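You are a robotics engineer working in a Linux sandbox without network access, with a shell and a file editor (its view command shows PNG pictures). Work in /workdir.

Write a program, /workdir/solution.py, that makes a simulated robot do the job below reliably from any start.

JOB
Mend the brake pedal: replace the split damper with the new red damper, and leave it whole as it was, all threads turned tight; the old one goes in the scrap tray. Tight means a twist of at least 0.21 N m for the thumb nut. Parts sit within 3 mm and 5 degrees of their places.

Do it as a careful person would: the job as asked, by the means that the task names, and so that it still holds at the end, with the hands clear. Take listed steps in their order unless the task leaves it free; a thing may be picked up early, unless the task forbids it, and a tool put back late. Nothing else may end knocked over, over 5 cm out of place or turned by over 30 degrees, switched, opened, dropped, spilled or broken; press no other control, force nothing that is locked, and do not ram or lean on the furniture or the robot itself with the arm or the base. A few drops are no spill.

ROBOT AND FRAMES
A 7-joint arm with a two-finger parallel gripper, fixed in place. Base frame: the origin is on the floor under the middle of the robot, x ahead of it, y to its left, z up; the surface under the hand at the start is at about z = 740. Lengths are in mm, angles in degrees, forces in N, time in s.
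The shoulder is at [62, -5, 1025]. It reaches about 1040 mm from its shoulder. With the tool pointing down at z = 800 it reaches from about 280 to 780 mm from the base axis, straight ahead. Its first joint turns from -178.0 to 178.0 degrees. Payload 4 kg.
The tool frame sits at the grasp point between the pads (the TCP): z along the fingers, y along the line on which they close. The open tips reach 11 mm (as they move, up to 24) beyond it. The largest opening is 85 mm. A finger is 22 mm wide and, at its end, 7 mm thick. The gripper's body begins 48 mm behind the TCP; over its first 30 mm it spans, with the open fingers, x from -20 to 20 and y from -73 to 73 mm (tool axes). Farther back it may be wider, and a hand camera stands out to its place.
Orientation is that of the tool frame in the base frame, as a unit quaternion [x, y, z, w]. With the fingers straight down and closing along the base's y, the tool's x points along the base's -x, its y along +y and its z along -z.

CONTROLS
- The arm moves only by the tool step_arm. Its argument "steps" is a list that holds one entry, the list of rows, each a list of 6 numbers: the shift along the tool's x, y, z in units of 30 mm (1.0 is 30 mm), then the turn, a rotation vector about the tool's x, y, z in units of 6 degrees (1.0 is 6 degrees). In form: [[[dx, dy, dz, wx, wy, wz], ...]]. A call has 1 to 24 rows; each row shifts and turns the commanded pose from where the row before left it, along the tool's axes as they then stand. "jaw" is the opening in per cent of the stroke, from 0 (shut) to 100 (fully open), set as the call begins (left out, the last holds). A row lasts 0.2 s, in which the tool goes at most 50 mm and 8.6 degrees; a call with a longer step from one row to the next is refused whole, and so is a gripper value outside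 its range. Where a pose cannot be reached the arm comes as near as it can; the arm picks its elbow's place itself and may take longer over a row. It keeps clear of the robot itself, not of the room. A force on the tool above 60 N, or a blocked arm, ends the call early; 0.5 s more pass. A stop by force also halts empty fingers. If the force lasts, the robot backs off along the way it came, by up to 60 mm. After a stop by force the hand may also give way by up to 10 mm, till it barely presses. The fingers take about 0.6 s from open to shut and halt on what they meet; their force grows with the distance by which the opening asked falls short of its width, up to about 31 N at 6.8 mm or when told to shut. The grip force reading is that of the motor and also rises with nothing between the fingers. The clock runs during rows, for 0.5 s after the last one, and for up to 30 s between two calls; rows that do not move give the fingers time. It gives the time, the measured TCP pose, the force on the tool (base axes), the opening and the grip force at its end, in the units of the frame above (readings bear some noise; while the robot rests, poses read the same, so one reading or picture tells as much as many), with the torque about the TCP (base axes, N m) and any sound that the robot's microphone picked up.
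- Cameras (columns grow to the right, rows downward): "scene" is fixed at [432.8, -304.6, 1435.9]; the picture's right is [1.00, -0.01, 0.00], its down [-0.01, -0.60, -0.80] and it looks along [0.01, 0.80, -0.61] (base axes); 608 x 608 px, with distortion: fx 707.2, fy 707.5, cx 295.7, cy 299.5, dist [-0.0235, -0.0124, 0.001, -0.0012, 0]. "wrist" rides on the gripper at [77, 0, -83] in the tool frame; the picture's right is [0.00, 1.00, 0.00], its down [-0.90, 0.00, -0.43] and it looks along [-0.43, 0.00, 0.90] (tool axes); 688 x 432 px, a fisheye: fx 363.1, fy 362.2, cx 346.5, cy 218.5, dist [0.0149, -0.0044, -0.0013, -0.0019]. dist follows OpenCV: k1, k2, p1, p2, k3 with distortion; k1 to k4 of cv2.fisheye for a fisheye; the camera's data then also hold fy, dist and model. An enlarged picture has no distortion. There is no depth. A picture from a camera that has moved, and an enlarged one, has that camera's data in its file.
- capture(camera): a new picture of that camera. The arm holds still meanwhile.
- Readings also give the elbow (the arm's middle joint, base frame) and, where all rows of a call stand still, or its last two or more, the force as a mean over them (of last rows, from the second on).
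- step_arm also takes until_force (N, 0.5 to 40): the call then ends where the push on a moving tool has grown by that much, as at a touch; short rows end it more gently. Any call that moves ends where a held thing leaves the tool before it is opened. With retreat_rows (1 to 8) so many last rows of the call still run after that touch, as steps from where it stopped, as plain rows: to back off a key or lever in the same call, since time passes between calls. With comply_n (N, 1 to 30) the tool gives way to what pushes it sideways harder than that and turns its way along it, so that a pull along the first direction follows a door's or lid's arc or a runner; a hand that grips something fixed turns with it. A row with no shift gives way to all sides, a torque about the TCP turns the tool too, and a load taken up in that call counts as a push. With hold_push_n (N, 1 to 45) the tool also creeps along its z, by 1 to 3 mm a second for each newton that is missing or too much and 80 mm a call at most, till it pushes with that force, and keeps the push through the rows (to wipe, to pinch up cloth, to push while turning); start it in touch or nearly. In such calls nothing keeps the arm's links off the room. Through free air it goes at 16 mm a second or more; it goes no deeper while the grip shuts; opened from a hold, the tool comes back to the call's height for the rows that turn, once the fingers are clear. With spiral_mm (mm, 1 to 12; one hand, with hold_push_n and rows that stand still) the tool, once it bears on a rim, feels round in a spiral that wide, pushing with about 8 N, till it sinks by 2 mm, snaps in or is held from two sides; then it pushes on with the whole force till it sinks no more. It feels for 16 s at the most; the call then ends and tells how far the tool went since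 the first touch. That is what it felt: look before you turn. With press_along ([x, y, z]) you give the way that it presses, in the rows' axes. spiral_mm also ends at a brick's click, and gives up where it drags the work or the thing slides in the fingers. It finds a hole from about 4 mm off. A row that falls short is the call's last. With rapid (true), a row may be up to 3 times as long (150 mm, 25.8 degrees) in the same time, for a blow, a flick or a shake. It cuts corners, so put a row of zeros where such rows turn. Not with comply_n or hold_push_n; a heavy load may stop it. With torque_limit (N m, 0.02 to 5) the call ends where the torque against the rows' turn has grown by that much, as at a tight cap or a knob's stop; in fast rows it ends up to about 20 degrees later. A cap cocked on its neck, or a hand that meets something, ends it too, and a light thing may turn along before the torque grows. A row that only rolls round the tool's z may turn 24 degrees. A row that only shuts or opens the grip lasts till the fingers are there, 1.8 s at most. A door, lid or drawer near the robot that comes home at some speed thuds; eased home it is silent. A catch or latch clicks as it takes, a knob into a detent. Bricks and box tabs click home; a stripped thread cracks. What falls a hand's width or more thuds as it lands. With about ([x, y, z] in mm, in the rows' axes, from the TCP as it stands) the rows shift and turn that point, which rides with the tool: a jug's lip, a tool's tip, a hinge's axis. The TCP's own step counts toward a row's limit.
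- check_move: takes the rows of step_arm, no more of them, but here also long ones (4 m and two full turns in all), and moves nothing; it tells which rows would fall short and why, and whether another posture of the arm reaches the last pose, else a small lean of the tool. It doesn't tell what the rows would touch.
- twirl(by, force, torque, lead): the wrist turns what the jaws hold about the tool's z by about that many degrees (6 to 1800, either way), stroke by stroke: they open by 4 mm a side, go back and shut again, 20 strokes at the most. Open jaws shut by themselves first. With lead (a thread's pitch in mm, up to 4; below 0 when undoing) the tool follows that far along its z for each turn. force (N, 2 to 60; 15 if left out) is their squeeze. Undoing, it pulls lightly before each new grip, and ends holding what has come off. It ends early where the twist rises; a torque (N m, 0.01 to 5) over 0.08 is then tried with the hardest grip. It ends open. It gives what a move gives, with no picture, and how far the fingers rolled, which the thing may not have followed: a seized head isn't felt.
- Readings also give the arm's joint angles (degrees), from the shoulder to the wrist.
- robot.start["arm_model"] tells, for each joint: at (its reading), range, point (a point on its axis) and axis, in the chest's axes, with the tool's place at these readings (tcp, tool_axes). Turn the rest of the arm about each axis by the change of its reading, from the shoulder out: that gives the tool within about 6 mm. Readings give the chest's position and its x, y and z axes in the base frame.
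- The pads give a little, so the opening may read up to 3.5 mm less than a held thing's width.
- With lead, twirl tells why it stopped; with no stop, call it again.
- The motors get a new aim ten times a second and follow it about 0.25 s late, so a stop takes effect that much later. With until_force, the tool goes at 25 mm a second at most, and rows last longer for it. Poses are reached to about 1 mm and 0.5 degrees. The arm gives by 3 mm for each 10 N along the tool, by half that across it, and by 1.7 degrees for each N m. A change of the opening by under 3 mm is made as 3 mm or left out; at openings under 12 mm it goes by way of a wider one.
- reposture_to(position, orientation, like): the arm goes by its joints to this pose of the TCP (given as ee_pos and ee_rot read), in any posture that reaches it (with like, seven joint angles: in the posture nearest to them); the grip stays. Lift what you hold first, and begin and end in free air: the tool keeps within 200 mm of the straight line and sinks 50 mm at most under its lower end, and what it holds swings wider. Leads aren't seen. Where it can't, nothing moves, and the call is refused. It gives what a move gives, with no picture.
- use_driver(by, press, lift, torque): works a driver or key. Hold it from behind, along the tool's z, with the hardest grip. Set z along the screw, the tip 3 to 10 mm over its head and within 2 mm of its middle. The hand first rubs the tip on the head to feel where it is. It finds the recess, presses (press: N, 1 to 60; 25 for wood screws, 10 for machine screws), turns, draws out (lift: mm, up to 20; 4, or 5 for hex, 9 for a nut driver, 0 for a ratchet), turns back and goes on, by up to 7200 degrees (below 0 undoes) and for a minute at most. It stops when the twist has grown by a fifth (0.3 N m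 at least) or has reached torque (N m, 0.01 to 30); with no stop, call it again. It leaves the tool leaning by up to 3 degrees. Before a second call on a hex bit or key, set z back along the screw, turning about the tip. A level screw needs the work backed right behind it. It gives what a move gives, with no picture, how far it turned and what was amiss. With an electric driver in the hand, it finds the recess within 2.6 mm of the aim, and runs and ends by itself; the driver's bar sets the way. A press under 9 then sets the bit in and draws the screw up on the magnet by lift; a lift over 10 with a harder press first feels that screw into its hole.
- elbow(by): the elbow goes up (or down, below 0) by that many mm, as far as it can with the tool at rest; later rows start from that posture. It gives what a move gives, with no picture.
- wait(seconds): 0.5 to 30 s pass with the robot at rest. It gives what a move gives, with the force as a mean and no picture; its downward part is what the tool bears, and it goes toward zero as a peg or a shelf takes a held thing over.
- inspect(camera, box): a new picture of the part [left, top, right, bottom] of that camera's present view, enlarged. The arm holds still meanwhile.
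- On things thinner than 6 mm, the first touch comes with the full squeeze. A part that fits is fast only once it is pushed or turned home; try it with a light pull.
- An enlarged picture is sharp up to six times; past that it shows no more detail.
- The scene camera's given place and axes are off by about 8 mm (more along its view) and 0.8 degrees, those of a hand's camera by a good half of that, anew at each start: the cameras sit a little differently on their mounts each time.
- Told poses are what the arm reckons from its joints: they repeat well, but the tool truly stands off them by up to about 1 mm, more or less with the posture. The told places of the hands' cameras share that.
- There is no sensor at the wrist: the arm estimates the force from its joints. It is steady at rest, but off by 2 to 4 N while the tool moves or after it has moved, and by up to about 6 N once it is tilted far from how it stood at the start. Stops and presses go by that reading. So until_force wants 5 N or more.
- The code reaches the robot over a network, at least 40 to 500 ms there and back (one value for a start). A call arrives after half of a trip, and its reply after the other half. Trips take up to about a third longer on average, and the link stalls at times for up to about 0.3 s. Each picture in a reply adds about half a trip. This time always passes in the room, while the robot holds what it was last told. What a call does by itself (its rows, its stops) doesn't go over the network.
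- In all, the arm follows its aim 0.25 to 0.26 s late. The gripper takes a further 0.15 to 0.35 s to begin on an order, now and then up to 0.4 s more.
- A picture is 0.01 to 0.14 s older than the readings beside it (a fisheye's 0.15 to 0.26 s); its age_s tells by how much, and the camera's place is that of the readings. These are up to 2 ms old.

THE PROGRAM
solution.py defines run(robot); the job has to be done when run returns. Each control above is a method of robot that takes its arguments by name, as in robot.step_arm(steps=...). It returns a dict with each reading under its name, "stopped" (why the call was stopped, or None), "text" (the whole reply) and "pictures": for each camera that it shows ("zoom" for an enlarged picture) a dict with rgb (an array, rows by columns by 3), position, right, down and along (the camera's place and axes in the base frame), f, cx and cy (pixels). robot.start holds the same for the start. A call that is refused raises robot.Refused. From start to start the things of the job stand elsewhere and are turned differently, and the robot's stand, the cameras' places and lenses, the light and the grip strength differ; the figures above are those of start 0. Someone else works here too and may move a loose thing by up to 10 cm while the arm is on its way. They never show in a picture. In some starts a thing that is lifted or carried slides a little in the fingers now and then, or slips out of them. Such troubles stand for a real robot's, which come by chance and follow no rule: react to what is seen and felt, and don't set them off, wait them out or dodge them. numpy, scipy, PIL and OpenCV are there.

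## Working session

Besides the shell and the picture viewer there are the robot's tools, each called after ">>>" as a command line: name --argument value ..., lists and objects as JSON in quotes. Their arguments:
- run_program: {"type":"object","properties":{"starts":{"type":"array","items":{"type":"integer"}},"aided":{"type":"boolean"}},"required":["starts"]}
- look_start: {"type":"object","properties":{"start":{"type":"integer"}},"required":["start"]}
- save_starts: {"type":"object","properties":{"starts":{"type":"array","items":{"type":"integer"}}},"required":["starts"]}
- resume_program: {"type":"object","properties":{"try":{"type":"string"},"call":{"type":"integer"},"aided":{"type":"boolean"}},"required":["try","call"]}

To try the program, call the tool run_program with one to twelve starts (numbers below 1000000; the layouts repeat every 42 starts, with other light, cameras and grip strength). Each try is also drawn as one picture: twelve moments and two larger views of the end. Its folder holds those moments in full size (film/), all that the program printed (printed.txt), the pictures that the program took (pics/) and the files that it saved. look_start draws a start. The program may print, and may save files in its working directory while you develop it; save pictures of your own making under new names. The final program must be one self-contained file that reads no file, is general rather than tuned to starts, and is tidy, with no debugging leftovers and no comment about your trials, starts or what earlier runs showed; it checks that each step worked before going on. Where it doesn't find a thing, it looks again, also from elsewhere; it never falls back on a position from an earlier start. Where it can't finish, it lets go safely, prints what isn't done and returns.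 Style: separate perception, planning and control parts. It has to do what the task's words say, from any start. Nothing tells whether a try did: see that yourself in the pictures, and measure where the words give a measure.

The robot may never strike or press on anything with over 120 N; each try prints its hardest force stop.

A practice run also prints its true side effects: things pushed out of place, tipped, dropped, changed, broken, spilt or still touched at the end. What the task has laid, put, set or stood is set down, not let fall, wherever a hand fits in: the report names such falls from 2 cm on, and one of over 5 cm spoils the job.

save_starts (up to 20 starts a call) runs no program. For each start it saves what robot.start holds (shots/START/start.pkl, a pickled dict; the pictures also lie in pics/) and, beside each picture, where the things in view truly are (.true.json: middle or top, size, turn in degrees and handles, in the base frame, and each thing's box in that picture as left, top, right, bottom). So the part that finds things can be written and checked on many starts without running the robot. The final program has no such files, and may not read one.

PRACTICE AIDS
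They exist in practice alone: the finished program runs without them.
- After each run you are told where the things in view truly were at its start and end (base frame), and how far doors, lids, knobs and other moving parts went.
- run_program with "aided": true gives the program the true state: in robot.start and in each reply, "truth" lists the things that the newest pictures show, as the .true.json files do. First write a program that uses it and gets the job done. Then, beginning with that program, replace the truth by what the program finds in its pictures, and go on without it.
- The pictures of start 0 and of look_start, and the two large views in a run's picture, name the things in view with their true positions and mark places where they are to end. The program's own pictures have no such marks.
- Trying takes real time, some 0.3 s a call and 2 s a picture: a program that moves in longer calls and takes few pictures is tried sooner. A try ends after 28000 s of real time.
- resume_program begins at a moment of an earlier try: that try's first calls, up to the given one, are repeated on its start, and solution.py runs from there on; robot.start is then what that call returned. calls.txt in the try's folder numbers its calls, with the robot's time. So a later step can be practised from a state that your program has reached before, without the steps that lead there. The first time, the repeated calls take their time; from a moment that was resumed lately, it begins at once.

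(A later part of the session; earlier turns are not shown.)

```bash
cd /workdir && cat src/e_planning.py
```

```text
# ======================================================================================
# Planning
# ======================================================================================

SHOULDER = np.array([60.0, 0.0, 1025.0])
UPPER_ARM, FOREARM = 421.0, 314.0
TRAVEL_Z = ROD_TIP_Z + 49.0      # TCP height at which hand and part pass over the pedal
RING_TILT = 40.0                 # lets the rod pass the palm, and the camera see down the bore
HOVER = 70.0                     # height above a grip from which it is aimed


def within_reach(pose):
    """Whether the arm, with its elbow about upward, takes this pose with room to spare in
    its joints, its upper arm leaning forward and its wrist not stretched straight."""
    wrist = pose.to_room(WRIST_IN_TOOL) - SHOULDER
    span = np.linalg.norm(wrist)
    if not 265.0 < span < UPPER_ARM + FOREARM - 4.0:
        return False
    outward = wrist / span
    upward = unit(UP - outward[2] * outward)
    along = (UPPER_ARM ** 2 - FOREARM ** 2 + span ** 2) / (2 * span)
    swivels = direction(np.array([0.0, -25.0, 25.0]))[:, :2] @ [upward, np.cross(outward, upward)]
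    elbows = along * outward + np.sqrt(UPPER_ARM ** 2 - along ** 2) * swivels
    forearms = unit(wrist - elbows)
    _, jaw_line, fingers = pose.axes.T
    bend = np.degrees(np.arccos(forearms[0] @ fingers))
    rolls = np.degrees(np.arccos(unit(np.cross(fingers, forearms)) @ jaw_line))
    return (elbows[0] @ direction(azimuth_of(wrist)) > 0.0 and 14.0 < bend < 112.0
            and rolls.min() < 163.0 and abs(pose.swing) + abs(pose.tilt) < 165.0)


def is_workable(pose):
    """Whether the hand can come straight down to the pose from travel height."""
    return within_reach(pose) and within_reach(pose.at_height(TRAVEL_Z))


def easy_heading(place):
    """The heading that keeps a tilted hand clear of the robot's body and its wrist bent."""
    return azimuth_of(place) + np.interp(level_distance(place), (350.0, 520.0), (95.0, 65.0))


def awkwardness(place, heading, tilt):
    """By how many degrees a heading departs from the easy one or from its mirror image."""
    swing = nearest_turn(heading + (180.0 if tilt < 0 else 0.0) - azimuth_of(place), 0.0)
    return abs(abs(swing) - easy_heading(place) + azimuth_of(place)) + (25.0 if swing < 0 else 0.0)


def handy_headings(place, tilt):
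    headings = easy_heading(place) + np.arange(-180.0, 180.0, 15.0)
    return sorted(headings, key=lambda heading: awkwardness(place, heading, tilt))[:9]


def survey_view(azimuth):
    """A view straight down from high up, with the picture's long side across the table."""
    return pose_placing(CAMERA_IN_TOOL, 500.0 * direction(azimuth) + (TABLE_Z + 450.0) * UP,
                        azimuth + 80.0, 25.0)


def survey_views(facing):
    """Views that together cover the table; the first four cover most."""
    return [survey_view(facing + turn) for turn in (-40, -15, 10, 35, 60, 22, -3, -28, -65)]


def calibration_views(tip):
    """Views of the rod's tip from several sides, heights and places in the picture."""
    outward = azimuth_of(tip)
    upright = [Pose(tip + turned(offset, outward), swing, 0.0)
               for swing, offset in ((-80, (-15, 0, 50)), (0, (-15, 0, 50)), (0, (-70, 60, 90)),
                                     (90, (-70, -45, 70)), (90, (-15, 0, 50)))]
    tilted = [pose_placing(CAMERA_IN_TOOL, tip + height * UP, easy_heading(tip), RING_TILT)
              for height in (260.0, 165.0)]
    return [pose for pose in upright + tilted if within_reach(pose)]


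@dataclass(frozen=True, eq=False)
class Hold:
    """How a part sits between the fingers: the ring in the tool frame, its width between
    the pads, and the tilt of the hand at which it is to be set down."""
    ring: Ring
    width: float
    resting_tilt: float

    @property
    def part(self):
        return self.ring.part

    def ring_at(self, pose):
        return Ring(self.part, pose.to_room(self.ring.centre), pose.axes @ self.ring.axis)

    def resting_on(self, foot, heading):
        """The pose at which the part rests with its foot on that place."""
        at_origin = self.ring_at(Pose(np.zeros(3), heading, self.resting_tilt))
        return pose_at(foot - at_origin.foot, heading, self.resting_tilt)

    def found_at(self, centre, pose):
        """This hold, with the part where it was seen at that pose, midway between the pads."""
        in_tool = (centre - pose.position) @ pose.axes * (1.0, 0.0, 1.0)
        return replace(self, ring=replace(self.ring, centre=in_tool))


@dataclass(frozen=True, eq=False)
class Grip:
    """A way to take a part: the pose, the opening to come down with, and the hold."""
    pose: Pose
    opening: float
    hold: Hold

    @property
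    def suits_rod(self):
        return (self.hold.ring_at(self.pose).upright
                and self.pose.tilt == rod_tilt(self.hold.part))


def rod_tilt(part):
    return 0.0 if part is NUT else RING_TILT


def make_grip(ring, heading, tilt, spare=22.0):
    """The grip on a ring that keeps the pads just off what it rests on. A lying ring
    taken with a tilt is held so that it stands once the hand has tipped by 90 degrees."""
    part, axes = ring.part, tool_axes(heading, tilt)
    by_its_ends = abs(ring.axis @ axes[:, 1]) > 0.7
    width = part.height if by_its_ends else part.diameter
    side = -1.0 if tilt < 0 else 1.0
    ahead = side * direction(heading)
    low_corner = np.array([-side * PAD_HALF_WIDTH, 0.0, fingertip_reach(width)])
    slope = np.radians(abs(tilt))
    lift = 0.13 * part.height if ring.upright else 2.0
    if tilt == 0:
        behind = PAD_HALF_WIDTH
    elif ring.upright:
        behind = min(PAD_HALF_WIDTH, min(lift, 2.5) / np.tan(slope))
    else:
        behind = 2 * PAD_HALF_WIDTH * np.cos(slope) + 2.5 - part.height / 2
    pose = pose_placing(low_corner, ring.foot - behind * ahead + lift * UP, heading, tilt)
    in_tool = Ring(part, (ring.centre - pose.position) @ axes, ring.axis @ axes)
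    resting_tilt = tilt if ring.upright or tilt == 0 else tilt - side * 90.0
    return Grip(pose, width + spare, Hold(in_tool, width, resting_tilt))


class GroundMap:
    """Where bare table has been seen, on a lattice round the robot."""
    STEP, EXTENT = 5.0, 1200.0

    def __init__(self):
        ticks = np.arange(-self.EXTENT, self.EXTENT + 1, self.STEP)
        self.points = lattice(ticks, ticks, TABLE_Z).reshape(len(ticks), len(ticks), 3)
        self.seen_bare = np.zeros(self.points.shape[:2], bool)
        self.room = self.edge_gap = np.zeros(self.seen_bare.shape, np.float32)
        self.tall_gap = self.room + self.EXTENT

    def add(self, picture):
        near = level_distance(self.points, picture.camera.eye) < 700.0
        self.seen_bare[near] |= picture.likeness("table", self.points[near]) > 0.5

    def forget(self, centre, reach):
        self.seen_bare[level_distance(self.points, centre) < reach] = False

    def digest(self, known_blocks):
        """Works out the room round each cell, and how far it is from the table's edge and
        from tall things. Whatever is large and neither bare nor known counts as tall."""
        def disc(diameter):
            return cv2.getStructuringElement(cv2.MORPH_ELLIPSE, (int(diameter / self.STEP),) * 2)

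        def distance_from(cells):
            return cv2.distanceTransform(np.uint8(cells == 0), cv2.DIST_L2, 5) * self.STEP

        bare = cv2.morphologyEx(np.uint8(self.seen_bare), cv2.MORPH_CLOSE, disc(15))
        _, labels, stats, _ = cv2.connectedComponentsWithStats(
            cv2.morphologyEx(bare, cv2.MORPH_OPEN, disc(15)))
        bare = np.uint8(labels == 1 + stats[1:, cv2.CC_STAT_AREA].argmax())
        table = cv2.fillConvexPoly(np.zeros_like(bare), cv2.convexHull(cv2.findNonZero(bare)), 1)
        known = np.any([block.gap_in_plan(self.points) < 25.0 for block in known_blocks], axis=0)
        tall = cv2.morphologyEx(np.uint8((table > bare) & ~known), cv2.MORPH_OPEN, disc(45))
        self.room = distance_from(bare == 0)
        self.edge_gap = distance_from((table == 0) & ~known)
        self.tall_gap = distance_from(tall)

    def read(self, layer, points):
        return lookup(layer, (points[..., 1::-1] + self.EXTENT) / self.STEP)


class Bench:
    """What is known of the table and the things on it."""

    def __init__(self):
        self.ground = GroundMap()
        self.pedal = None
        self.tray = None
        self.stack = [SPLIT_DAMPER, *UPPER_RINGS, NUT]      # on the rod, from the bottom up
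        self.loose = {}                                     # part -> its ring, where last seen

    @property
    def rod_tip(self):
        return at_height(self.pedal.origin, ROD_TIP_Z)

    def seat(self, level):
        """The place of the foot of the part at that level of the stack."""
        return at_height(self.pedal.origin, SEAT_Z + sum(p.height for p in self.stack[:level]))

    def fixed_blocks(self):
        blocks = [self.pedal.block(*box) for box in PEDAL_BOXES]
        return blocks + [self.tray.block(*box) for box in TRAY_BOXES if self.tray]

    def blocks(self, without):
        """Everything solid but that part."""
        blocks = self.fixed_blocks() + [Block(self.rod_tip, 0.0, 0.0, 0.0, BORE_RADIUS)]
        if self.stack:
            blocks.append(Block(self.seat(len(self.stack)), 0.0, 0.0, 0.0, 16.0))
        return blocks + [ring.block() for part, ring in self.loose.items() if part is not without]

    def move_rod_to(self, tip):
        self.pedal = replace(self.pedal, origin=at_height(tip, 0.0))

    def in_tray(self, ring):
        return self.tray.block(*TRAY_BODY).gap_in_plan(ring.centre) < -10.0

    def stands_clear(self, ring):
        return ring.upright and all(block.gap_in_plan(ring.centre) > 40.0
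                                    for block in self.blocks(ring.part))

    def put_on_rod(self, part):
        self.loose.pop(part, None)
        self.stack.append(part)

    def headroom(self, pose):
        """The least gap between the open hand and the tall things."""
        points = pose.to_room(hand_points(FULL_OPENING))
        return np.maximum(self.ground.read(self.ground.tall_gap, points),
                          points[:, 2] - TALL_Z).min()

    def clearance(self, pose, opening, ring):
        """The least gap between the hand and what rises above the ring's foot."""
        points = pose.to_room(hand_points(opening))
        return min(self.headroom(pose), *(block.gap(points).min() for block in self.blocks(ring.part)
                                          if block.top[2] > ring.foot[2] + 2.0))

    def resting_places(self, part, centre, reach, step):
        """Lattice points near the centre on which the part might have come to rest."""
        feet = places_around(at_height(centre, TABLE_Z), reach, step)
        feet = feet[self.ground.read(self.ground.edge_gap, feet) > 0]
        feet[self.pedal.block(*PEDAL_PLATE).gap_in_plan(feet) < 0, 2] = PLATE_Z
        if self.tray:
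            feet[self.tray.block(*TRAY_BODY).gap_in_plan(feet) < 0, 2] = TRAY_FLOOR_Z
        for block in self.blocks(part):
            feet = feet[(block.gap_in_plan(feet) > 4.0) | (block.top[2] < feet[:, 2] + 2.0)]
        return feet


def plan_route(bench, start, goal):
    """The poses that lead from one pose at travel height or above to another: straight
    there if that is clear and within reach, else by way of the robot's side or higher up."""
    def detour(inward, upward, tilt_share):
        return [Pose(pose.position - inward * direction(azimuth_of(pose.position)) + upward * UP,
                     pose.swing, tilt_share * pose.tilt) for pose in (start, goal)] + [goal]

    def faults(route):
        poses = [a.toward(b, share) for a, b in zip([start] + route, route)
                 for share in np.arange(0.1, 1.0, 0.1)]
        return sum(3 * (bench.headroom(pose) < 20.0) + (not within_reach(pose)) for pose in poses)

    if faults([goal]) == 0:
        return [goal]
    detours = [detour(inward, upward, tilt_share) for upward in (0.0, 110.0)
               for inward in (0.0, 80.0, 160.0) for tilt_share in (1.0, 0.0)]
    return min([[goal]] + detours, key=faults)


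def overhead_view(bench, place, offset=0.0, z=TRAVEL_Z):
    """A pose from which the camera looks straight down on the place, or on a point by the
    offset short of it, so that a held part doesn't hide it."""
    for height in (z, TALL_Z + 60.0):
        for heading in handy_headings(place, RING_TILT):
            view = pose_placing(CAMERA_IN_TOOL, place - offset * direction(heading), heading,
                                RING_TILT).at_height(height)
            if within_reach(view) and bench.headroom(view) > 20.0:
                return view
    return survey_view(azimuth_of(place))


def plan_grip(bench, ring):
    """The best grip on a loose ring, or None. Best is one that suits the rod, or that
    lets a lying ring be stood up; the others only serve to fetch it into the open."""
    if ring.upright:
        ways = [(easy_heading(ring.centre) + turn, tilt) for turn in np.arange(-180.0, 180.0, 6.0)
                for tilt in (RING_TILT, 25.0, 12.0, 0.0)]
    else:
        ways = [(azimuth_of(ring.axis) + turn, tilt) for turn in (0.0, 180.0)
                for tilt in (50.0, -40.0, 0.0)]
        ways += [(azimuth_of(ring.axis) + turn, 0.0) for turn in (90.0, 270.0)]

    def effort(heading, tilt, spare):
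        direct = tilt == rod_tilt(ring.part) if ring.upright else tilt != 0
        return awkwardness(ring.centre, heading, tilt) + (0.0 if direct else 150.0) - spare

    best, least_cost = None, np.inf
    for way in sorted(((*way, spare) for way in ways for spare in (22.0, 12.0, 7.0)),
                      key=lambda way: effort(*way)):
        if effort(*way) > least_cost:
            break
        grip = make_grip(ring, *way)
        if is_workable(grip.pose):
            gap = bench.clearance(grip.pose, grip.opening, ring)
            cost = effort(*way) + 40.0 * max(0.0, 7.0 - gap)
            if gap > 1.0 and cost < least_cost:
                best, least_cost = grip, cost
    return best


def resting_pose(bench, hold, foot):
    """The easiest pose, or None, at which the held part rests on that place with the
    hand well clear of everything."""
    for heading in handy_headings(foot, hold.resting_tilt):
        pose = hold.resting_on(foot, heading)
        if is_workable(pose) and bench.clearance(pose, hold.width + 22.0, hold.ring_at(pose)) > 8.0:
            return pose
    return None


def rod_grip(bench, part, lift):
    """The grip on a part of the stack, higher than its place by the lift, or None."""
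    ring = standing(part, bench.seat(bench.stack.index(part)) + lift * UP)
    for heading in handy_headings(ring.centre, rod_tilt(part)):
        grip = make_grip(ring, heading, rod_tilt(part))
        if is_workable(grip.pose) and bench.clearance(grip.pose, grip.opening, ring) > 5.0:
            return grip
    return None


def scrap_pose(bench, hold):
    """The pose that sets the held part down as near the tray's middle as may be, or None."""
    feet = places_around(at_height(bench.tray.origin, TRAY_FLOOR_Z), 25.0, 12.0)
    poses = (resting_pose(bench, hold, foot)
             for foot in feet[np.argsort(level_distance(feet, bench.tray.origin))])
    return next(filter(None, poses), None)


def parking_pose(bench, hold):
    """The handiest open place on the table from which the held part is easy to take again,
    and the pose that sets it down there; both None if there is none."""
    spots = places_around(at_height(bench.rod_tip, TABLE_Z), 450.0, 20.0)
    ground, radius = bench.ground, level_distance(spots)
    gaps = np.min([block.gap_in_plan(spots) for block in bench.blocks(hold.part)], axis=0)
    edge_gaps = ground.read(ground.edge_gap, spots)
    usable = ((gaps > 55.0) & (ground.read(ground.room, spots) > 40.0) & (edge_gaps > 60.0)
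              & (ground.read(ground.tall_gap, spots) > 70.0) & (radius > 330.0) & (radius < 680.0))
    costs = (level_distance(spots, bench.rod_tip) + 2.0 * np.maximum(0.0, 130.0 - edge_gaps)
             + 2.0 * np.maximum(0.0, np.abs(radius - 510.0) - 110.0))
    for spot in spots[usable][np.argsort(costs[usable])]:
        ring = standing(hold.part, spot)
        grip = make_grip(ring, easy_heading(spot), rod_tilt(hold.part))
        if is_workable(grip.pose) and bench.clearance(grip.pose, grip.opening, ring) > 15.0:
            pose = resting_pose(bench, hold, spot)
            if pose:
                return spot, pose
    return None, None
```

```bash
cd /workdir && cat src/f_control.py src/g_scout.py
```

```text
# ======================================================================================
# Control
# ======================================================================================

ROW_SHIFT, ROW_TURN, ROWS_PER_CALL = 30.0, 6.0, 24
STILL_ROW = [0.0] * 6
SLOW, BRISK = 1.5, 5.0           # row lengths for moves that may end in a touch


class Unfinished(Exception):
    """The job cannot be taken any further."""


class Setback(Exception):
    """A step has gone wrong, and may be tried again."""


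class Arm:
    """Moves the arm by poses, works the gripper and takes the hand camera's pictures.

    Rows start from the commanded pose, which no reading gives. So the arm keeps its own
    account of it, the aim, and draws that toward the measured pose after free moves."""

    def __init__(self, robot, bench):
        self.robot, self.bench = robot, bench
        self.reading = robot.start
        self.mount = np.zeros(6)
        self.hold = None
        self._aim_at_measured()

    @property
    def position(self):
        return np.array(self.reading["ee_pos"], float)

    @property
    def axes(self):
        return Rotation.from_quat(self.reading["ee_rot"]).as_matrix()

    @property
    def opening(self):
        return float(self.reading["gripper_width"])

    @property
    def grip_force(self):
        return float(self.reading["grasp_force"])

    @property
    def measured_pose(self):
        return pose_at(self.position, self.pose.heading, self.pose.tilt, self.pose.swing)

    def _aim_at_measured(self):
        self.aim_position, self.aim_axes = self.position, self.axes
        x, y, z = self.aim_axes.T
        ahead = unit(np.cross(UP, y))
        joints = self.reading["joint angles"]
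        swing = joints[0] - joints[2] - joints[4] + joints[6] - azimuth_of(self.position)
        self.pose = pose_at(self.position, azimuth_of(ahead),
                            np.degrees(np.arctan2(z @ ahead, x @ ahead)),
                            np.clip(swing, -120.0, 120.0))

    def _blend_aim(self):
        self.aim_position = self.aim_position + 0.5 * (self.position - self.aim_position)
        miss = Rotation.from_matrix(self.aim_axes.T @ self.axes).as_rotvec()
        self.aim_axes = self.aim_axes @ Rotation.from_rotvec(0.3 * miss).as_matrix()

    def _call(self, control, **arguments):
        try:
            self.reading = control(**arguments)
        except self.robot.Refused as refusal:
            self._aim_at_measured()
            raise Setback(f"a move was refused ({refusal})") from refusal
        return self.reading["stopped"] or ""

    def _step(self, rows, **options):
        stop = self._call(self.robot.step_arm, steps=[rows], **options)
        if self.hold and "left the tool" in stop:
            self._aim_at_measured()
            self.give_up_hold()
        return stop

    def _row_to(self, pose):
        """The row that takes the aim to the pose; the aim moves on."""
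        shift = (pose.position - self.aim_position) @ self.aim_axes
        turn = Rotation.from_matrix(self.aim_axes.T @ pose.axes).as_rotvec(degrees=True)
        self.aim_position, self.aim_axes, self.pose = pose.position, pose.axes, pose
        return [*map(float, shift / ROW_SHIFT), *map(float, turn / ROW_TURN)]

    def _follow(self, path, **options):
        """Runs along the poses; gives why it stopped short, if it did."""
        for first in range(0, len(path), ROWS_PER_CALL):
            leg = path[first:first + ROWS_PER_CALL]
            stop = self._step([self._row_to(pose) for pose in leg], **options)
            if stop:
                return stop
            if np.linalg.norm(self.position - leg[-1].position) > 8.0:
                return "the arm fell short"
        return ""

    def move(self, goal, opening=None):
        """Moves through free air, starting and ending softly; gives whether it arrived."""
        start = self.pose
        fine = [start.toward(goal, share) for share in np.linspace(0.0, 1.0, 9)]
        length = sum(np.linalg.norm(b.position - a.position) for a, b in zip(fine, fine[1:]))
        turn = np.hypot(goal.heading - start.heading, goal.tilt - start.tilt)
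        shares = np.linspace(0.0, 1.0, 3 + int(max(length / 28.0, turn / 5.2)))[1:]
        path = [start.toward(goal, share) for share in shares ** 2 * (3 - 2 * shares)]
        options = {} if opening is None else {"jaw": jaw_setting(opening)}
        if self._follow(path + [goal], **options):
            self._aim_at_measured()
            return False
        self._blend_aim()
        return True

    def feel_to(self, z, force, row_length):
        """Moves straight up or down to that height, unless the push on the tool grows by
        the force first; gives whether it did."""
        start = self.pose
        count = 1 + int(abs(z - start.position[2]) / row_length)
        heights = np.linspace(start.position[2], z, count + 1)[1:]
        stop = self._follow([start.at_height(h) for h in heights], until_force=force)
        if "row's line" in stop:
            self.pose = start.at_height(self.position[2])
            self.aim_position = self.pose.position
        elif stop:
            self._aim_at_measured()
        return bool(stop)

    def lower_to(self, z):
        """Lowers the hand until what it holds bears on something, which it should at that
        height; gives how far above the height it ends."""
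        if self.pose.position[2] > z + 20.0:
            self.feel_to(z + 15.0, 8.0, BRISK)
        for force in (6.0, 9.0):
            self.feel_to(z - 4.0, force, SLOW)
            if self.position[2] < z + 2.0:
                break
        if self.pose.position[2] < self.position[2] - 1.0:
            self.move(self.pose.at_height(self.position[2]))
        return self.position[2] - z

    def rise(self):
        if self.pose.position[2] < TRAVEL_Z - 1.0 and not self.move(self.pose.at_height(TRAVEL_Z)):
            raise Setback("the arm could not be raised")

    def travel(self, goal, opening=None):
        """Goes up to travel height, across, and down to the goal; goes straight to a goal
        that is right above or below. The opening is taken up on the way."""
        route = [goal]
        if (level_distance(goal.position, self.pose.position) > 10.0
                or np.hypot(goal.swing - self.pose.swing, goal.tilt - self.pose.tilt) > 8.0):
            self.rise()
            above = goal.at_height(max(goal.position[2], TRAVEL_Z))
            route = plan_route(self.bench, self.pose, above)
            route += [goal] if goal.position[2] < TRAVEL_Z - 0.1 else []
        for pose in route:
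            if not self.move(pose, opening):
                self.rise()
                self.reposture(survey_view(azimuth_of(self.position)))
                raise Setback("the arm was held up on its way")

    def reposture(self, goal):
        """Goes to the goal by its joints, into the posture with the elbow up."""
        self._call(self.robot.reposture_to, position=goal.position.tolist(),
                   orientation=Rotation.from_matrix(goal.axes).as_quat().tolist(),
                   like=[azimuth_of(goal.position), 25.0, 0.0, 65.0, -20.0, 90.0, float(goal.swing)])
        self._aim_at_measured()

    def raise_elbow(self):
        if abs(self.reading["joint angles"][2]) > 30.0:
            self._call(self.robot.elbow, by=300.0)
            self._aim_at_measured()

    def set_opening(self, opening):
        self._step([STILL_ROW], jaw=jaw_setting(opening))
        self._step([STILL_ROW])

    def grip(self, hold):
        """Closes on a part, on rubber only so far that it stays round; gives whether the
        fingers have stopped at the part's width."""
        for opening in (hold.width - 1.7, hold.width - 2.5) if hold.part.rubber else (0.0,):
            self.set_opening(opening)
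            if -3.2 < self.opening - hold.width < 2.2 and self.grip_force > 1.5:
                self.hold = hold
                return True
            self.set_opening(hold.width + 7.0)
        return False

    def release(self, opening):
        self.hold = None
        self.set_opening(opening)

    def give_up_hold(self):
        """Takes note that the held part has slipped out, and that it fell about here."""
        hold = self.hold
        self.bench.loose[hold.part] = standing(hold.part, at_height(self.position, TABLE_Z))
        self.release(hold.width + 7.0)
        raise Setback(f"the {hold.part.name} slipped out of the fingers")

    def twirl(self, by, torque):
        """Turns the nut under the fingers; gives how far, and why it stopped."""
        stop = self._call(self.robot.twirl, by=by, force=20.0, torque=torque,
                          lead=float(np.copysign(THREAD_PITCH, by)))
        self._aim_at_measured()
        return abs(self.reading["fingers rolled"]), stop

    def look(self):
        """A picture from the hand camera, with the fingers left out."""
        picture = Picture(self.robot.capture(camera="wrist")["pictures"]["wrist"], self.mount)
        for piece in finger_pieces(min(self.opening, FULL_OPENING)):
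            picture.hide(self.position + piece @ self.axes.T)
        return picture

    def look_closer(self, picture, place, reach):
        """An enlarged picture of what lies within reach of a place in the present one."""
        size = np.array(picture.free.shape[::-1])
        half = min(reach / picture.camera.pixel_size(place), size.min() / 2)
        middle = np.clip(picture.camera.project(place), half, size - half)
        box = [int(edge) for edge in (*(middle - half), *(middle + half))]
        return Picture(self.robot.inspect(camera="wrist", box=box)["pictures"]["zoom"], self.mount)


def jaw_setting(opening):
    """The gripper's order, in per cent, for an opening in mm."""
    return float(np.clip(100.0 * (opening - 0.3) / FULL_OPENING, 0.0, 100.0))


# ======================================================================================
# Looking for things
# ======================================================================================

SURE_BOX, FAIR_BOX = 0.82, 0.68      # scores from which a find is beyond doubt, or likely
SURE_RING, FAIR_RING = 0.57, 0.3
STRAY = 130.0                        # how far from its last place a thing is looked for first


class Scout:
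    """Takes the hand camera to where it is needed and keeps the bench up to date."""

    def __init__(self, arm, bench, scene_camera):
        self.arm, self.bench = arm, bench
        eye, sight = np.array(scene_camera["position"]), np.array(scene_camera["along"])
        self.facing = azimuth_of(eye + sight * (TABLE_Z - eye[2]) / sight[2])

    def look_from(self, view, opening=FULL_OPENING):
        self.arm.travel(view, None if self.arm.hold else opening)
        picture = self.arm.look()
        self.bench.ground.add(picture)
        return picture

    def scan_from(self, view, opening=FULL_OPENING):
        return self.masked(self.look_from(view, opening))

    def masked(self, picture):
        """The picture, with the lever, rod and stack left out, pedal and tray marked."""
        bench = self.bench
        for top, radius in ((bench.seat(len(bench.stack)), 15.0), (bench.rod_tip, 6.0)):
            picture.hide(np.concatenate([end + circle(radius, 12) for end in (bench.seat(0), top)]),
                         margin=1)
        for box in PEDAL_LEVER:
            picture.hide(bench.pedal.block(*box).corners())
        for block in bench.fixed_blocks():
            picture.mark_known(block.corners())
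        return picture

    def update_ground(self):
        self.bench.ground.digest(self.bench.fixed_blocks())

    def survey(self):
        """Finds the pedal, calibrates the camera on it, maps the table and finds the rest."""
        arm, bench = self.arm, self.bench
        bench.ground = GroundMap()
        first_view = survey_views(self.facing)[0].raised(50.0)
        arm.move(arm.pose.at_height(first_view.position[2]), FULL_OPENING)
        arm.reposture(first_view)
        overviews = self.find_pedal(survey_views(self.facing), least_views=4)
        self.update_ground()
        close_ups = self.calibrate()
        bench.ground = GroundMap()
        for picture in overviews + close_ups:
            picture.camera = Camera(picture.camera.data, arm.mount)
            bench.ground.add(picture)
        pedal, _ = best_found(find_pedal(picture, bench.rod_tip, 150.0) for picture in overviews)
        bench.pedal = replace(bench.pedal, turn=pedal.turn)
        bench.tray, _ = best_found(find_tray(picture, picture.camera.eye, 550.0)
                                   for picture in overviews)
        self.update_ground()
        self.locate_tray()
        red, _ = best_found(self.find(self.masked(picture), RED_DAMPER, picture.camera.eye, 550.0)
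                            for picture in overviews)
        if red:
            bench.loose[RED_DAMPER] = red
        self.locate(RED_DAMPER)

    def find_pedal(self, views, least_views=1):
        """Looks from the views until the pedal is found; gives the pictures."""
        pictures, finds = [], []
        for view in views:
            pictures.append(self.look_from(view))
            finds.append(find_pedal(pictures[-1], pictures[-1].camera.eye, 550.0))
            pedal, score = best_found(finds)
            if score > SURE_BOX and len(pictures) >= least_views:
                break
        if score < FAIR_BOX:
            raise Unfinished("the pedal was not found")
        self.bench.pedal = pedal
        return pictures

    def calibrate(self):
        """Works out the camera's mount, and the rod's place, from views of the rod's tip;
        gives the pictures."""
        bench = self.bench
        pictures, sightings = [], []
        for view in calibration_views(bench.rod_tip):
            pictures.append(self.look_from(view))
            camera, tip = pictures[-1].camera, self.find_tip(pictures[-1], 25.0)
            if tip is not None:
                sightings.append((camera.data, camera.project(tip)))
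        while len(sightings) >= 4:
            mount, tip, misses = calibrate_mount(sightings, bench.rod_tip)
            if misses.max() < 2.0:
                self.arm.mount = mount
                bench.move_rod_to(tip)
                return pictures
            del sightings[misses.argmax()]
        raise Setback("the rod's tip was not seen plainly enough to calibrate the camera")

    def find_tip(self, picture, reach):
        near = self.bench.rod_tip
        return find_rod_tip(self.arm.look_closer(picture, near, reach + 8.0), near, reach)

    def sight_rod(self, view, opening=FULL_OPENING):
        """Corrects the rod's place from that view, or else from above; gives the picture.
        If the rod is not there, looks for the pedal afresh."""
        bench = self.bench
        from_above = overhead_view(bench, bench.rod_tip, 45.0 if self.arm.hold else 0.0)
        for view, reach in ((view, 8.0), (from_above, 20.0)):
            picture = self.look_from(view, opening)
            tip = self.find_tip(picture, reach)
            if tip is not None:
                bench.move_rod_to(tip)
                return picture
        self.find_pedal([survey_view(azimuth_of(bench.rod_tip)), *survey_views(self.facing)])
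        self.update_ground()
        raise Setback("the rod was not where it had been")

    def misfit(self, part, level):
        """How far from its place at that level of the stack the part seems to sit, seen
        aslant so that its height counts too; infinite if it is not there."""
        bench = self.bench
        picture = self.look_from(overhead_view(bench, bench.rod_tip, 80.0))
        tip = self.find_tip(picture, 8.0)
        expected = standing(part, at_height(bench.rod_tip if tip is None else tip,
                                            bench.seat(level)[2]))
        seen, score = refind_ring(picture, expected, 7.0)
        return level_distance(seen.centre, expected.centre) if score > FAIR_RING else np.inf

    def nut_is_down(self):
        """Whether the rod's tip shows aslant, which it doesn't while the nut sits high."""
        picture = self.look_from(overhead_view(self.bench, self.bench.rod_tip, 80.0))
        return self.find_tip(picture, 8.0) is not None

    def check_hold(self, picture):
        """Finds the held part between the fingers; gives whether it still sits as it was
        taken, and takes over a small shift."""
        arm = self.arm
        expected = arm.hold.ring_at(arm.measured_pose)
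        seen, score = find_held(picture, expected)
        if arm.opening < arm.hold.width - 4.0 or (
                seen.part.rubber and arm.grip_force < 1.5 and colour_share(picture, seen) < 0.15):
            arm.give_up_hold()
        sits_true = score > 0.55 and level_distance(seen.centre, expected.centre) < 2.5
        if sits_true:
            arm.hold = arm.hold.found_at(seen.centre, arm.measured_pose)
        return sits_true

    def is_bare(self, spot):
        """Whether there is still room for a part and the fingers at the spot."""
        picture = self.scan_from(overhead_view(self.bench, spot, 100.0))
        if picture.likeness("table", places_around(spot, 40.0, 4.0)).mean() > 0.95:
            return True
        self.bench.ground.forget(spot, 40.0)
        self.follow_strays(picture)
        return False

    def find(self, picture, part, centre, reach):
        step = max(1.5, 3.5 * picture.camera.pixel_size(at_height(centre, TABLE_Z)))
        return find_part(picture, part, self.bench.resting_places(part, centre, reach, step), step)

    def follow_strays(self, picture):
        """Takes note of loose things that the picture shows to have been moved."""
        bench = self.bench
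        tray_corners = bench.tray.to_room(lattice((-50, 50), (-40, 40), TRAY_RIM_Z - 10.0))
        if picture.likeness("table", tray_corners).max() > 0.8:
            self.locate_tray()
        for part, ring in list(bench.loose.items()):
            if picture.likeness("table", ring.centre + circle(6.0, 6)).mean() > 0.5:
                moved, score = self.find(picture, part, ring.centre, STRAY)
                if score > SURE_RING:
                    bench.loose[part] = moved
        self.update_ground()

    def locate_tray(self):
        """Finds the tray in a view that is aimed at it, as a part view gives a false fit."""
        bench = self.bench
        searches = iter(survey_views(self.facing))
        tray = bench.tray
        for _ in range(12):
            view = (overhead_view(bench, tray.origin, 150.0, TRAVEL_Z + 100.0) if tray
                    else next(searches, None))
            if view is None:
                break
            picture = self.scan_from(view)
            seen, score = find_tray(picture, picture.camera.eye, 550.0)
            if score > FAIR_BOX and tray and level_distance(seen.origin, tray.origin) < 15.0:
                bench.tray = seen
                self.update_ground()
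                return
            tray = seen if score > FAIR_BOX else None
        raise Unfinished("the scrap tray was not found")

    def review(self):
        """Looks afresh at everything loose."""
        self.locate_tray()
        for part in list(self.bench.loose):
            self.locate(part)

    def locate(self, part):
        """A loose part as it stands or lies now, from a look straight down on it."""
        finds = [(None, 0.0)]
        for place in self.leads(part):
            picture = self.scan_from(overhead_view(self.bench, place, 20.0))
            self.follow_strays(picture)
            finds += [self.find(picture, part, place, reach) for reach in (12.0, STRAY)]
            ring, score = best_found(finds)
            if score > SURE_RING or (score > FAIR_RING
                                     and level_distance(ring.centre, place) < 12.0):
                break
        ring, score = best_found(finds)
        if score < FAIR_RING:
            raise Unfinished(f"the {part.name} was not found")
        self.bench.loose[part] = ring
        self.update_ground()
        return ring

    def leads(self, part):
        """Places where the part may be: where it was last, then wherever a search round
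        that place and over the whole table shows its like."""
        views = survey_views(self.facing)
        if part in self.bench.loose:
            last_place = self.bench.loose[part].centre
            yield last_place
            views = [overhead_view(self.bench, last_place + offset, 50.0, TRAVEL_Z + 60.0)
                     for offset in circle(STRAY, 4)] + views
        for view in views:
            picture = self.scan_from(view)
            ring, score = self.find(picture, part, picture.camera.eye, 450.0)
            if score > FAIR_RING:
                yield ring.centre
```

```bash
cd /workdir && cat src/h_job.py; cat dev/wrap.py dev/drop.py dev/rp.py dev/lg.sh dev/rec.py
```

```text
# ======================================================================================
# The job
# ======================================================================================

ATTEMPTS = 7
TIGHTENING_TORQUE = 0.35         # N m; the job asks for at least 0.21
THREAD_LENGTH = 7.0              # how far above its place the nut rests before it is turned


class Job:
    """The steps of the repair. Each starts with an empty hand, checks its own result, and
    raises Setback if it has to be tried again."""

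    def __init__(self, robot):
        self.bench = Bench()
        self.arm = Arm(robot, self.bench)
        self.scout = Scout(self.arm, self.bench, robot.start["pictures"]["scene"])
        self.scrapped = self.tight = False

    def mend(self):
        self.persist(self.scout.survey)
        for part in (NUT, *reversed(UPPER_RINGS)):
            self.persist(self.put_aside, part)
        self.persist(self.scrap_old_damper)
        for part in (RED_DAMPER, *UPPER_RINGS):
            self.persist(self.fit, part)
        self.persist(self.screw_nut_on)
        self.scrapped = False
        self.persist(self.scrap_old_damper)
        self.arm.travel(survey_view(self.scout.facing), FULL_OPENING)

    def persist(self, step, *arguments):
        for attempt in range(ATTEMPTS):
            try:
                self.recover()
                if attempt in (2, 4) and self.bench.tray:
                    self.scout.review()
                return step(*arguments)
            except Setback as setback:
                print(f"Trying again: {setback}.")
        raise Unfinished(f"a step failed {ATTEMPTS} times")

    def recover(self):
        """Empties the hand, and sees whether a part that slipped has stayed on the rod."""
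        bench = self.bench
        self.arm.rise()
        if self.arm.hold:
            self.park()
        for part, ring in list(bench.loose.items()):
            if (level_distance(ring.centre, bench.rod_tip) < 40.0
                    and self.scout.misfit(part, len(bench.stack)) < THREAD_LENGTH):
                bench.put_on_rod(part)

    def put_aside(self, part):
        if part in self.bench.stack:
            self.take_off(part)
            self.park()
        elif not self.bench.stands_clear(self.scout.locate(part)):
            self.pick_up(part)
            self.park()

    def scrap_old_damper(self):
        bench, scout = self.bench, self.scout
        if SPLIT_DAMPER in bench.stack:
            self.take_off(SPLIT_DAMPER)
        elif bench.in_tray(scout.locate(SPLIT_DAMPER)):
            self.scrapped = True
            return
        elif not self.pick_up(SPLIT_DAMPER).suits_rod:
            raise Setback("the split damper has to be stood in the open first")
        scout.locate_tray()
        pose = scrap_pose(bench, self.arm.hold)
        if pose is None:
            raise Setback("there is no way into the scrap tray")
        self.scrapped = bench.in_tray(self.set_down(pose))
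        if not self.scrapped:
            raise Setback("the split damper missed the scrap tray")

    def fit(self, part):
        """Puts a loose part on the rod, and checks that it sits on top of the stack."""
        bench = self.bench
        if part not in bench.stack:
            if not self.pick_up(part).suits_rod:
                raise Setback(f"the {part.name} has to be stood in the open first")
            self.thread()
        misfit = self.scout.misfit(part, bench.stack.index(part))
        if misfit == np.inf:
            bench.stack.remove(part)
            bench.loose[part] = standing(part, at_height(bench.rod_tip, TABLE_Z))
            raise Setback(f"the {part.name} is not on the rod")
        if misfit > (THREAD_LENGTH if part is NUT else 4.0):
            self.take_off(part)
            raise Setback(f"the {part.name} does not sit in its place")

    def screw_nut_on(self):
        arm = self.arm
        self.fit(NUT)
        self.reach_down_rod(NUT, lift=THREAD_LENGTH - 1.0)
        for _ in range(10):
            rolled, stop = arm.twirl(1080.0, TIGHTENING_TORQUE)
            holds_firm = "rose to the torque" in stop and rolled < 20.0
            if holds_firm or "hold nothing" in stop:
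                break
        arm.release(NUT.diameter + 22.0)
        arm.rise()
        arm.raise_elbow()
        is_down = self.scout.nut_is_down()
        self.tight = holds_firm and is_down
        if holds_firm and not is_down:
            self.take_off(NUT)
        if not self.tight:
            raise Setback("the nut has not gone tight on the stack")

    def reach_down_rod(self, part, lift=0.0):
        """Brings the open fingers round the top part of the stack, higher than its place
        by the lift; gives the hold that they will have."""
        arm, bench = self.arm, self.bench
        grip = rod_grip(bench, part, lift)
        if grip:
            self.scout.sight_rod(grip.pose.at_height(TRAVEL_Z), grip.opening)
            grip = rod_grip(bench, part, lift)
        if not grip:
            self.scout.find_pedal(survey_views(self.scout.facing))
            self.scout.update_ground()
            raise Setback("there is no way to the rod")
        arm.travel(grip.pose.at_height(TRAVEL_Z), grip.opening)
        self.reach_down(grip)
        return grip.hold

    def reach_down(self, grip):
        z = grip.pose.position[2]
        for force in (7.0, 10.0):
            if not self.arm.feel_to(z, force, BRISK) or self.arm.position[2] < z + 2.0:
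                return
        raise Setback(f"the fingers met something on their way to the {grip.hold.part.name}")

    def take_off(self, part):
        """Lifts the top part of the stack off the rod."""
        arm, bench = self.arm, self.bench
        hold = self.reach_down_rod(part)
        if part is NUT:
            self.unscrew()
        if not arm.grip(hold):
            arm.move(arm.pose.raised(1.5))
            if not arm.grip(hold):
                raise Setback(f"the fingers did not close on the {part.name}")
        bench.stack.remove(part)
        self.draw_off(seat_z=arm.pose.position[2])

    def unscrew(self):
        for _ in range(8):
            _, stop = self.arm.twirl(-1080.0, 0.6)
            if "come off" in stop:
                return
            if "hold nothing" in stop:
                break
        self.arm.release(NUT.diameter + 22.0)
        raise Setback("the nut has not come off")

    def draw_off(self, seat_z):
        """Draws the held part up off the rod. If it sticks, it goes back down to stay."""
        arm = self.arm
        hold = arm.hold
        for force in (9.0, 12.0):
            if not arm.feel_to(TRAVEL_Z, force, BRISK):
                arm.raise_elbow()
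                return
        arm.lower_to(seat_z)
        arm.release(hold.width + 22.0)
        self.bench.put_on_rod(hold.part)
        raise Setback(f"the {hold.part.name} sticks on the rod")

    def pick_up(self, part):
        """Takes a loose part from wherever it is; gives the grip."""
        arm, bench, scout = self.arm, self.bench, self.scout
        ring = scout.locate(part)
        grip = plan_grip(bench, ring)
        if grip:
            picture = scout.scan_from(grip.pose.raised(HOVER), grip.opening)
            ring, score = refind_ring(picture, ring, 6.0)
            if score < FAIR_RING:
                raise Setback(f"the {part.name} has been moved")
            bench.loose[part] = ring
            grip = plan_grip(bench, ring)
        if not grip:
            raise Setback(f"there is no way to the {part.name}")
        arm.travel(grip.pose.raised(HOVER - 25.0), grip.opening)
        self.reach_down(grip)
        if not arm.grip(grip.hold):
            raise Setback(f"the fingers did not close on the {part.name}")
        del bench.loose[part]
        arm.rise()
        return grip

    def park(self):
        """Stands the held part on an open place of the table."""
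        for _ in range(ATTEMPTS):
            spot, pose = parking_pose(self.bench, self.arm.hold)
            if pose is None:
                break
            if self.scout.is_bare(spot):
                return self.set_down(pose)
        raise Unfinished(f"there is no room to put the {self.arm.hold.part.name} down")

    def set_down(self, pose):
        """Sets the held part down at that pose; gives it as it is then seen to stand."""
        arm = self.arm
        hold = arm.hold
        arm.travel(pose.raised(20.0))
        if arm.lower_to(pose.position[2]) > 12.0:
            raise Setback(f"something is in the way of the {hold.part.name}")
        self.bench.loose[hold.part] = hold.ring_at(pose)
        arm.release(hold.width + 22.0)
        arm.rise()
        return self.scout.locate(hold.part)

    def thread(self):
        """Slides the held part down the rod as far as it goes, and lets go of it."""
        arm, bench, scout = self.arm, self.bench, self.scout
        part = arm.hold.part
        lift = THREAD_LENGTH if part is NUT else 0.0

        def seated_pose():
            pose = resting_pose(bench, arm.hold, bench.seat(len(bench.stack)) + lift * UP)
            if pose is None:
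                raise Setback("there is no way to the rod")
            return pose

        above = seated_pose().at_height(TRAVEL_Z)
        picture = scout.sight_rod(above.shifted(-40.0 * direction(above.heading)))
        if not scout.check_hold(picture):
            raise Setback(f"the {part.name} has shifted in the fingers")
        seated = seated_pose()
        seat_z = seated.position[2]
        tip_z = seat_z + ROD_TIP_Z - arm.hold.ring_at(seated).foot[2]
        arm.travel(seated.at_height(TRAVEL_Z))
        arm.move(seated.at_height(tip_z + 10.0))
        entered = not arm.feel_to(max(tip_z - 10.0, seat_z + 2.0), 7.0, SLOW)
        if entered and part.rubber:
            entered = scout.check_hold(arm.look())
        if not entered or arm.lower_to(seat_z) > (4.0 if part is NUT else 12.0):
            self.draw_off(seat_z)
            raise Setback(f"the {part.name} did not go down the rod")
        arm.release(part.diameter + 22.0)
        bench.put_on_rod(part)
        arm.rise()

    def let_go(self):
        """Sets down what the hand holds, if need be right where it is, and lifts the hand."""
        arm = self.arm
        with suppress(Setback, Unfinished):
            if arm.hold:
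                arm.rise()
                self.park()
        with suppress(Setback):
            if arm.hold:
                arm.feel_to(TABLE_Z, 6.0, BRISK)
                arm.release(arm.hold.width + 12.0)
        with suppress(Setback):
            arm.rise()

    def undone(self):
        """What is still to be done, in words."""
        stack = self.bench.stack
        jobs = [] if self.scrapped else ["the split damper is not in the scrap tray"]
        jobs += [f"the {part.name} is not on the rod"
                 for part in (RED_DAMPER, *UPPER_RINGS, NUT) if part not in stack]
        return jobs + ([] if self.tight else ["the thumb nut has not been tightened"])


def run(robot):
    job = Job(robot)
    try:
        job.mend()
    except (Unfinished, Setback) as trouble:
        print(f"Stopping: {trouble}.")
        job.let_go()
    undone = job.undone()
    print("Not done: " + "; ".join(undone) + "." if undone else "The brake pedal is mended.")
# ---- development wrapper: logs what the program measures
import time as _time
def _fmt(v):
    if isinstance(v,Part): return v.name
    if isinstance(v,Ring): return '%s%s%s'%(v.part.name,np.round(v.centre,1).tolist(),'' if v.upright else ' LYING %d'%azimuth_of(v.axis))
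    if isinstance(v,Pose): return 'P%s sw%d t%d'%(np.round(v.position,1).tolist(),v.swing,v.tilt)
    if isinstance(v,Grip): return 'Grip(%s o%.0f)'%(_fmt(v.pose),v.opening)
    if isinstance(v,Placement): return 'Pl%s %.1f'%(np.round(v.origin[:2],1).tolist(),v.turn)
    if isinstance(v,(float,np.floating)): return '%.2f'%v
    if isinstance(v,np.ndarray): return str(np.round(v,2).tolist()) if v.size<10 else 'arr'
    if isinstance(v,(tuple,list)): return '('+', '.join(_fmt(x) for x in v[:8])+')'
    if isinstance(v,(str,bool,int,np.bool_)) or v is None: return str(v)[:90]
    return '_'
_S={'rob':None,'depth':0}
def _trace(owner,name,before=False,args=True):
    f=owner[name] if isinstance(owner,dict) else getattr(owner,name)
    def g(*a,**k):
        rob=_S['rob']; txt=', '.join(t for t in map(_fmt,a) if t!='_') if args else ''
        if before: print('%d'%rob._n+' '*_S['depth']+'>',name,txt,'t=%.0f'%rob.t); rob.label=name+' '+txt
        _S['depth']+=1
        try: r=f(*a,**k)
        finally: _S['depth']-=1
        if not before:
            extra=''
            if a and isinstance(a[0],Arm): R=a[0].reading; extra='| pos %s w %.1f gf %.1f F %s q %s'%(np.round(R['ee_pos'],1).tolist(),R['gripper_width'],R['grasp_force'],np.round(R['ft_force']).astype(int).tolist(),np.round(R['joint angles']).astype(int).tolist())
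            print('%d'%rob._n+' '*_S['depth'],name,txt,'->',_fmt(r),extra)
        return r
    if isinstance(owner,dict): owner[name]=g
    else: setattr(owner,name,g)
for _n in ('put_aside','scrap_old_damper','fit','screw_nut_on','take_off','pick_up','park','set_down','thread','let_go'): _trace(Job,_n,True)
for _n in ('survey','calibrate','locate','locate_tray','sight_rod','review'): _trace(Scout,_n,True,_n=='locate')
for _n in ('misfit','check_hold','is_bare','find','nut_is_down'): _trace(Scout,_n)
for _n in ('feel_to','lower_to','grip','twirl','reposture','travel'): _trace(Arm,_n)
for _n in ('find_pedal','find_tray','find_rod_tip','refind_ring','find_held','plan_grip','parking_pose'): _trace(globals(),_n,args=_n=='refind_ring')
_trace(globals(),'calibrate_mount',args=False)
_route=plan_route
def plan_route(b,s,g):
    r=_route(b,s,g)
    if len(r)>1: print('   DETOUR',_fmt(r))
    return r
_run=run
def run(robot):
    rob=Recorder(robot); _S['rob']=rob
    try: _run(rob)
    except Exception:
        import traceback; print(traceback.format_exc()); _b.print(traceback.format_exc()[-600:])
    _logf.flush()
    for l in open('log.txt'):
        if l.startswith(('Trying','Stopping','Not done','The brake')): _b.print(l.strip())
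# ---- development only: lets carried parts fall now and then, to exercise the recovery
_follow0=Arm._follow; _D={'rng':None,'done':set()}
def _follow(self,path,**o):
    if _D['rng'] is None: _D['rng']=np.random.default_rng(int(abs(self.robot.start['ee_pos'][0])*10)+DROP_SEED)
    h=self.hold
    if h and len(path)>4 and len(path)<=24 and 'until_force' not in o and h.part not in _D['done'] and len(_D['done'])<DROP_MAX and _D['rng'].random()<DROP_P:
        _D['done'].add(h.part); k=int(_D['rng'].integers(1,len(path)-2))
        self._call(self.robot.step_arm,steps=[[self._row_to(p) for p in path[:k]]])
        self._call(self.robot.step_arm,steps=[[self._row_to(p) for p in path[k:k+3]]],jaw=jaw_setting(h.width+10))
        print('INJECTED DROP',h.part.name,self.position)
        self._aim_at_measured(); self.give_up_hold()
    return _follow0(self,path,**o)
Arm._follow=_follow
DROP_SEED,DROP_MAX,DROP_P=0,4,0.07
import sys,glob,time,re; sys.path.insert(0,'/workdir/dev')
from load import *; import build
S=build.module('z'); from scipy.spatial.transform import Rotation as Rot
np.set_printoptions(precision=2,suppress=True,linewidth=200)
class Run:
    def __init__(s,d):
        s.d=d=d if '/' in d else 'runs/'+d; s.R=load(d,False); last=s.R[0]
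        for r in s.R:
            if 'ee_pos' in r: last=r
            r['pose']=(np.array(last['ee_pos']),Rot.from_quat(last['ee_rot']).as_matrix(),last['gripper_width'])
        s.log=open(d+'/log.txt').read().splitlines()
        m=[l for l in s.log if 'calibrate_mount' in l]
        s.mount=np.array(eval(m[-1].split('->')[1])[0]) if m else np.zeros(6)
    def pic(s,n,hand=True):
        "picture taken by the last capture before call number n (log numbering)"
        r=[r for r in s.R[:n] if 'wrist' in r['pictures']][-1]
        P=S.Picture(rgb(r['pictures']['wrist']),s.mount); p,A,w=r['pose']; P.rec=r
        if hand:
            for q in S.finger_pieces(min(w,85)): P.hide(p+q@A.T)
        return P
    def lines(s,key): return [(int(re.match(r'\d+',l).group()),l) for l in s.log if key in l and l[0].isdigit()]
PARTS={p.name:p for p in (S.NUT,S.RED_DAMPER,S.SPLIT_DAMPER,*S.UPPER_RINGS)}
def rings(l):
    out=[]
    for m in re.finditer('('+'|'.join(PARTS)+r')(\[[^\]]*\])( LYING (-?\d+))?',l):
        out.append(S.Ring(PARTS[m[1]],np.array(eval(m[2])),S.direction(float(m[4])) if m[4] else S.UP))
    return out
def draw(P,ring,lab,size=130,sc=1.5,mask=True):
    im=P.camera.data['rgb'].copy()
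    if mask: im[P.free<.5]=im[P.free<.5]*[.6,.6,1]+[0,0,0]
    im=cv2.resize(im,None,fx=sc,fy=sc,interpolation=cv2.INTER_CUBIC)
    pts,_=S.ring_outline(ring.part,ring.centre,ring.axis,P.camera.eye)
    for u,v in (P.camera.project(pts)+.5)*sc-.5: cv2.circle(im,(int(u*16),int(v*16)),10,(255,0,255),-1,cv2.LINE_AA,4)
    u,v=(P.camera.project(ring.centre)+.5)*sc-.5
    im=cv2.getRectSubPix(im,(int(size*sc),int(size*sc)),(float(u),float(v))); cv2.putText(im,lab,(2,12),0,.4,(255,255,0),1); return im
def drawtip(P,tip,lab,size=36,sc=5):
    im=cv2.resize(P.camera.data['rgb'],None,fx=sc,fy=sc,interpolation=cv2.INTER_CUBIC)
    for u,v in (P.camera.project(tip+S.circle(S.ROD_TIP_RADIUS,16))+.5)*sc-.5: cv2.circle(im,(int(u*16),int(v*16)),14,(255,0,255),-1,cv2.LINE_AA,4)
    u,v=(P.camera.project(tip)+.5)*sc-.5
    im=cv2.getRectSubPix(im,(int(size*sc),int(size*sc)),(float(u),float(v))); cv2.putText(im,lab,(2,12),0,.4,(255,255,0),1); return im
#!/bin/bash
# lg.sh RUN from to : log lines by call number
awk -v a=$2 -v b=$3 '{n=$1+0; if(n>0)c=n} c>=a&&c<=b' /workdir/runs/$1/log.txt | grep -v "travel\|parking_pose\|is_bare\|, 130.00 ->" | sed 's/| pos/|/; s/ q \[.*//' | cut -c1-150

import json as _json
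class Recorder:
    def __init__(s, robot):
        s._r=robot; s.start=robot.start; s.Refused=robot.Refused; s._f=open('rec.jsonl','w'); s._n=0; s._log('start',{},robot.start); s.label=''
    def _log(s,name,kw,r):
        s._last=r; s.t=r.get('t',getattr(s,'t',0))
        d={k:v for k,v in r.items() if k not in('pictures',)}
        d['pictures']={c:{k:v for k,v in p.items() if k!='rgb'} for c,p in r['pictures'].items()}
        d['call']=name; d['n']=s._n; d['kw']={k:(v if k!='steps' else len(v[0])) for k,v in kw.items()}; d['label']=getattr(s,'label','')
        s._f.write(_json.dumps(d,default=lambda o:o.tolist() if hasattr(o,"tolist") else None)+'\n'); s._f.flush(); s._n+=1
    def __getattr__(s,name):
        f=getattr(s._r,name)
        def g(**kw):
            r=f(**kw); s._log(name,kw,r); return r
        return g
import builtins as _b
_logf=open('log.txt','w')
def print(*a,**k): _b.print(*a,file=_logf,flush=True)
```

```bash
cd /workdir && cat runs/024_start30/log.txt | cut -c1-260 | head -30; echo; python dev/show.py 024_start30 0 6 | cut -c1-300; cat dev/show.py
```

```text
1> survey  t=0
Trying again: a move was refused (it found no way there; nothing moved).
2> survey  t=2
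Trying again: a move was refused (it found no way there; nothing moved).
3> survey  t=4
Trying again: a move was refused (it found no way there; nothing moved).
4> survey  t=6
Trying again: a move was refused (it found no way there; nothing moved).
5> survey  t=8
Trying again: a move was refused (it found no way there; nothing moved).
6> survey  t=10
Trying again: a move was refused (it found no way there; nothing moved).
7> survey  t=12
Trying again: a move was refused (it found no way there; nothing moved).
Stopping: a step failed 7 times.
8> let_go  t=14
Not done: the split damper is not in the scrap tray; the red damper is not on the rod; the thumb nut has not been tightened.

0 start [-186.1, 327.5, 1122.2] w 85.2 gf 0.1 F [0, 0, 0] q [154, 14, 37, 78, -8, 90, 62]  
1 step_a 3 99.6 [-186.8, 327.1, 1132.4] w 85.2 gf 0.1 F [0, 1, 0] q [170, 19, 63, 77, -17, 94, 71]  
2 step_a 3 99.6 [-186.8, 327.2, 1132.3] w 85.2 gf 0.0 F [0, 0, 0] q [170, 19, 63, 77, -17, 94, 71]  
3 step_a 3 99.6 [-186.8, 327.2, 1132.3] w 85.2 gf 0.1 F [0, 1, 0] q [170, 19, 63, 77, -17, 94, 71]  
4 step_a 3 99.6 [-186.8, 327.2, 1132.3] w 85.2 gf 0.1 F [0, 1, 0] q [170, 19, 63, 77, -17, 94, 71]  
5 step_a 3 99.6 [-186.8, 327.2, 1132.3] w 85.2 gf 0.0 F [0, 1, 0] q [170, 19, 63, 77, -17, 94, 71]  
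6 step_a 3 99.6 [-186.8, 327.2, 1132.3] w 85.2 gf 0.0 F [0, 0, 0] q [170, 19, 63, 77, -17, 94, 71]  
"show.py RUN a b : calls a..b, briefly"
import json,sys
d=sys.argv[1]; a,b=int(sys.argv[2]),int(sys.argv[3])
for l in list(open(f'/workdir/runs/{d}/rec.jsonl'))[a:b+1]:
    r=json.loads(l)
    if r['call'] in('capture','inspect'): print(r['n'],r['call']); continue
    kw={k:(round(v,1) if isinstance(v,float) else v) for k,v in r['kw'].items() if k not in('position','orientation','like')}
    print(r['n'],r['call'][:6],*kw.values(),r.get('ee_pos'),'w',r['gripper_width'],'gf',r['grasp_force'],'F',[round(x) for x in r['ft_force']],'q',[round(x) for x in r['joint angles']],(r.get('stopped') or '')[:70],r.get('sound') or '')
```

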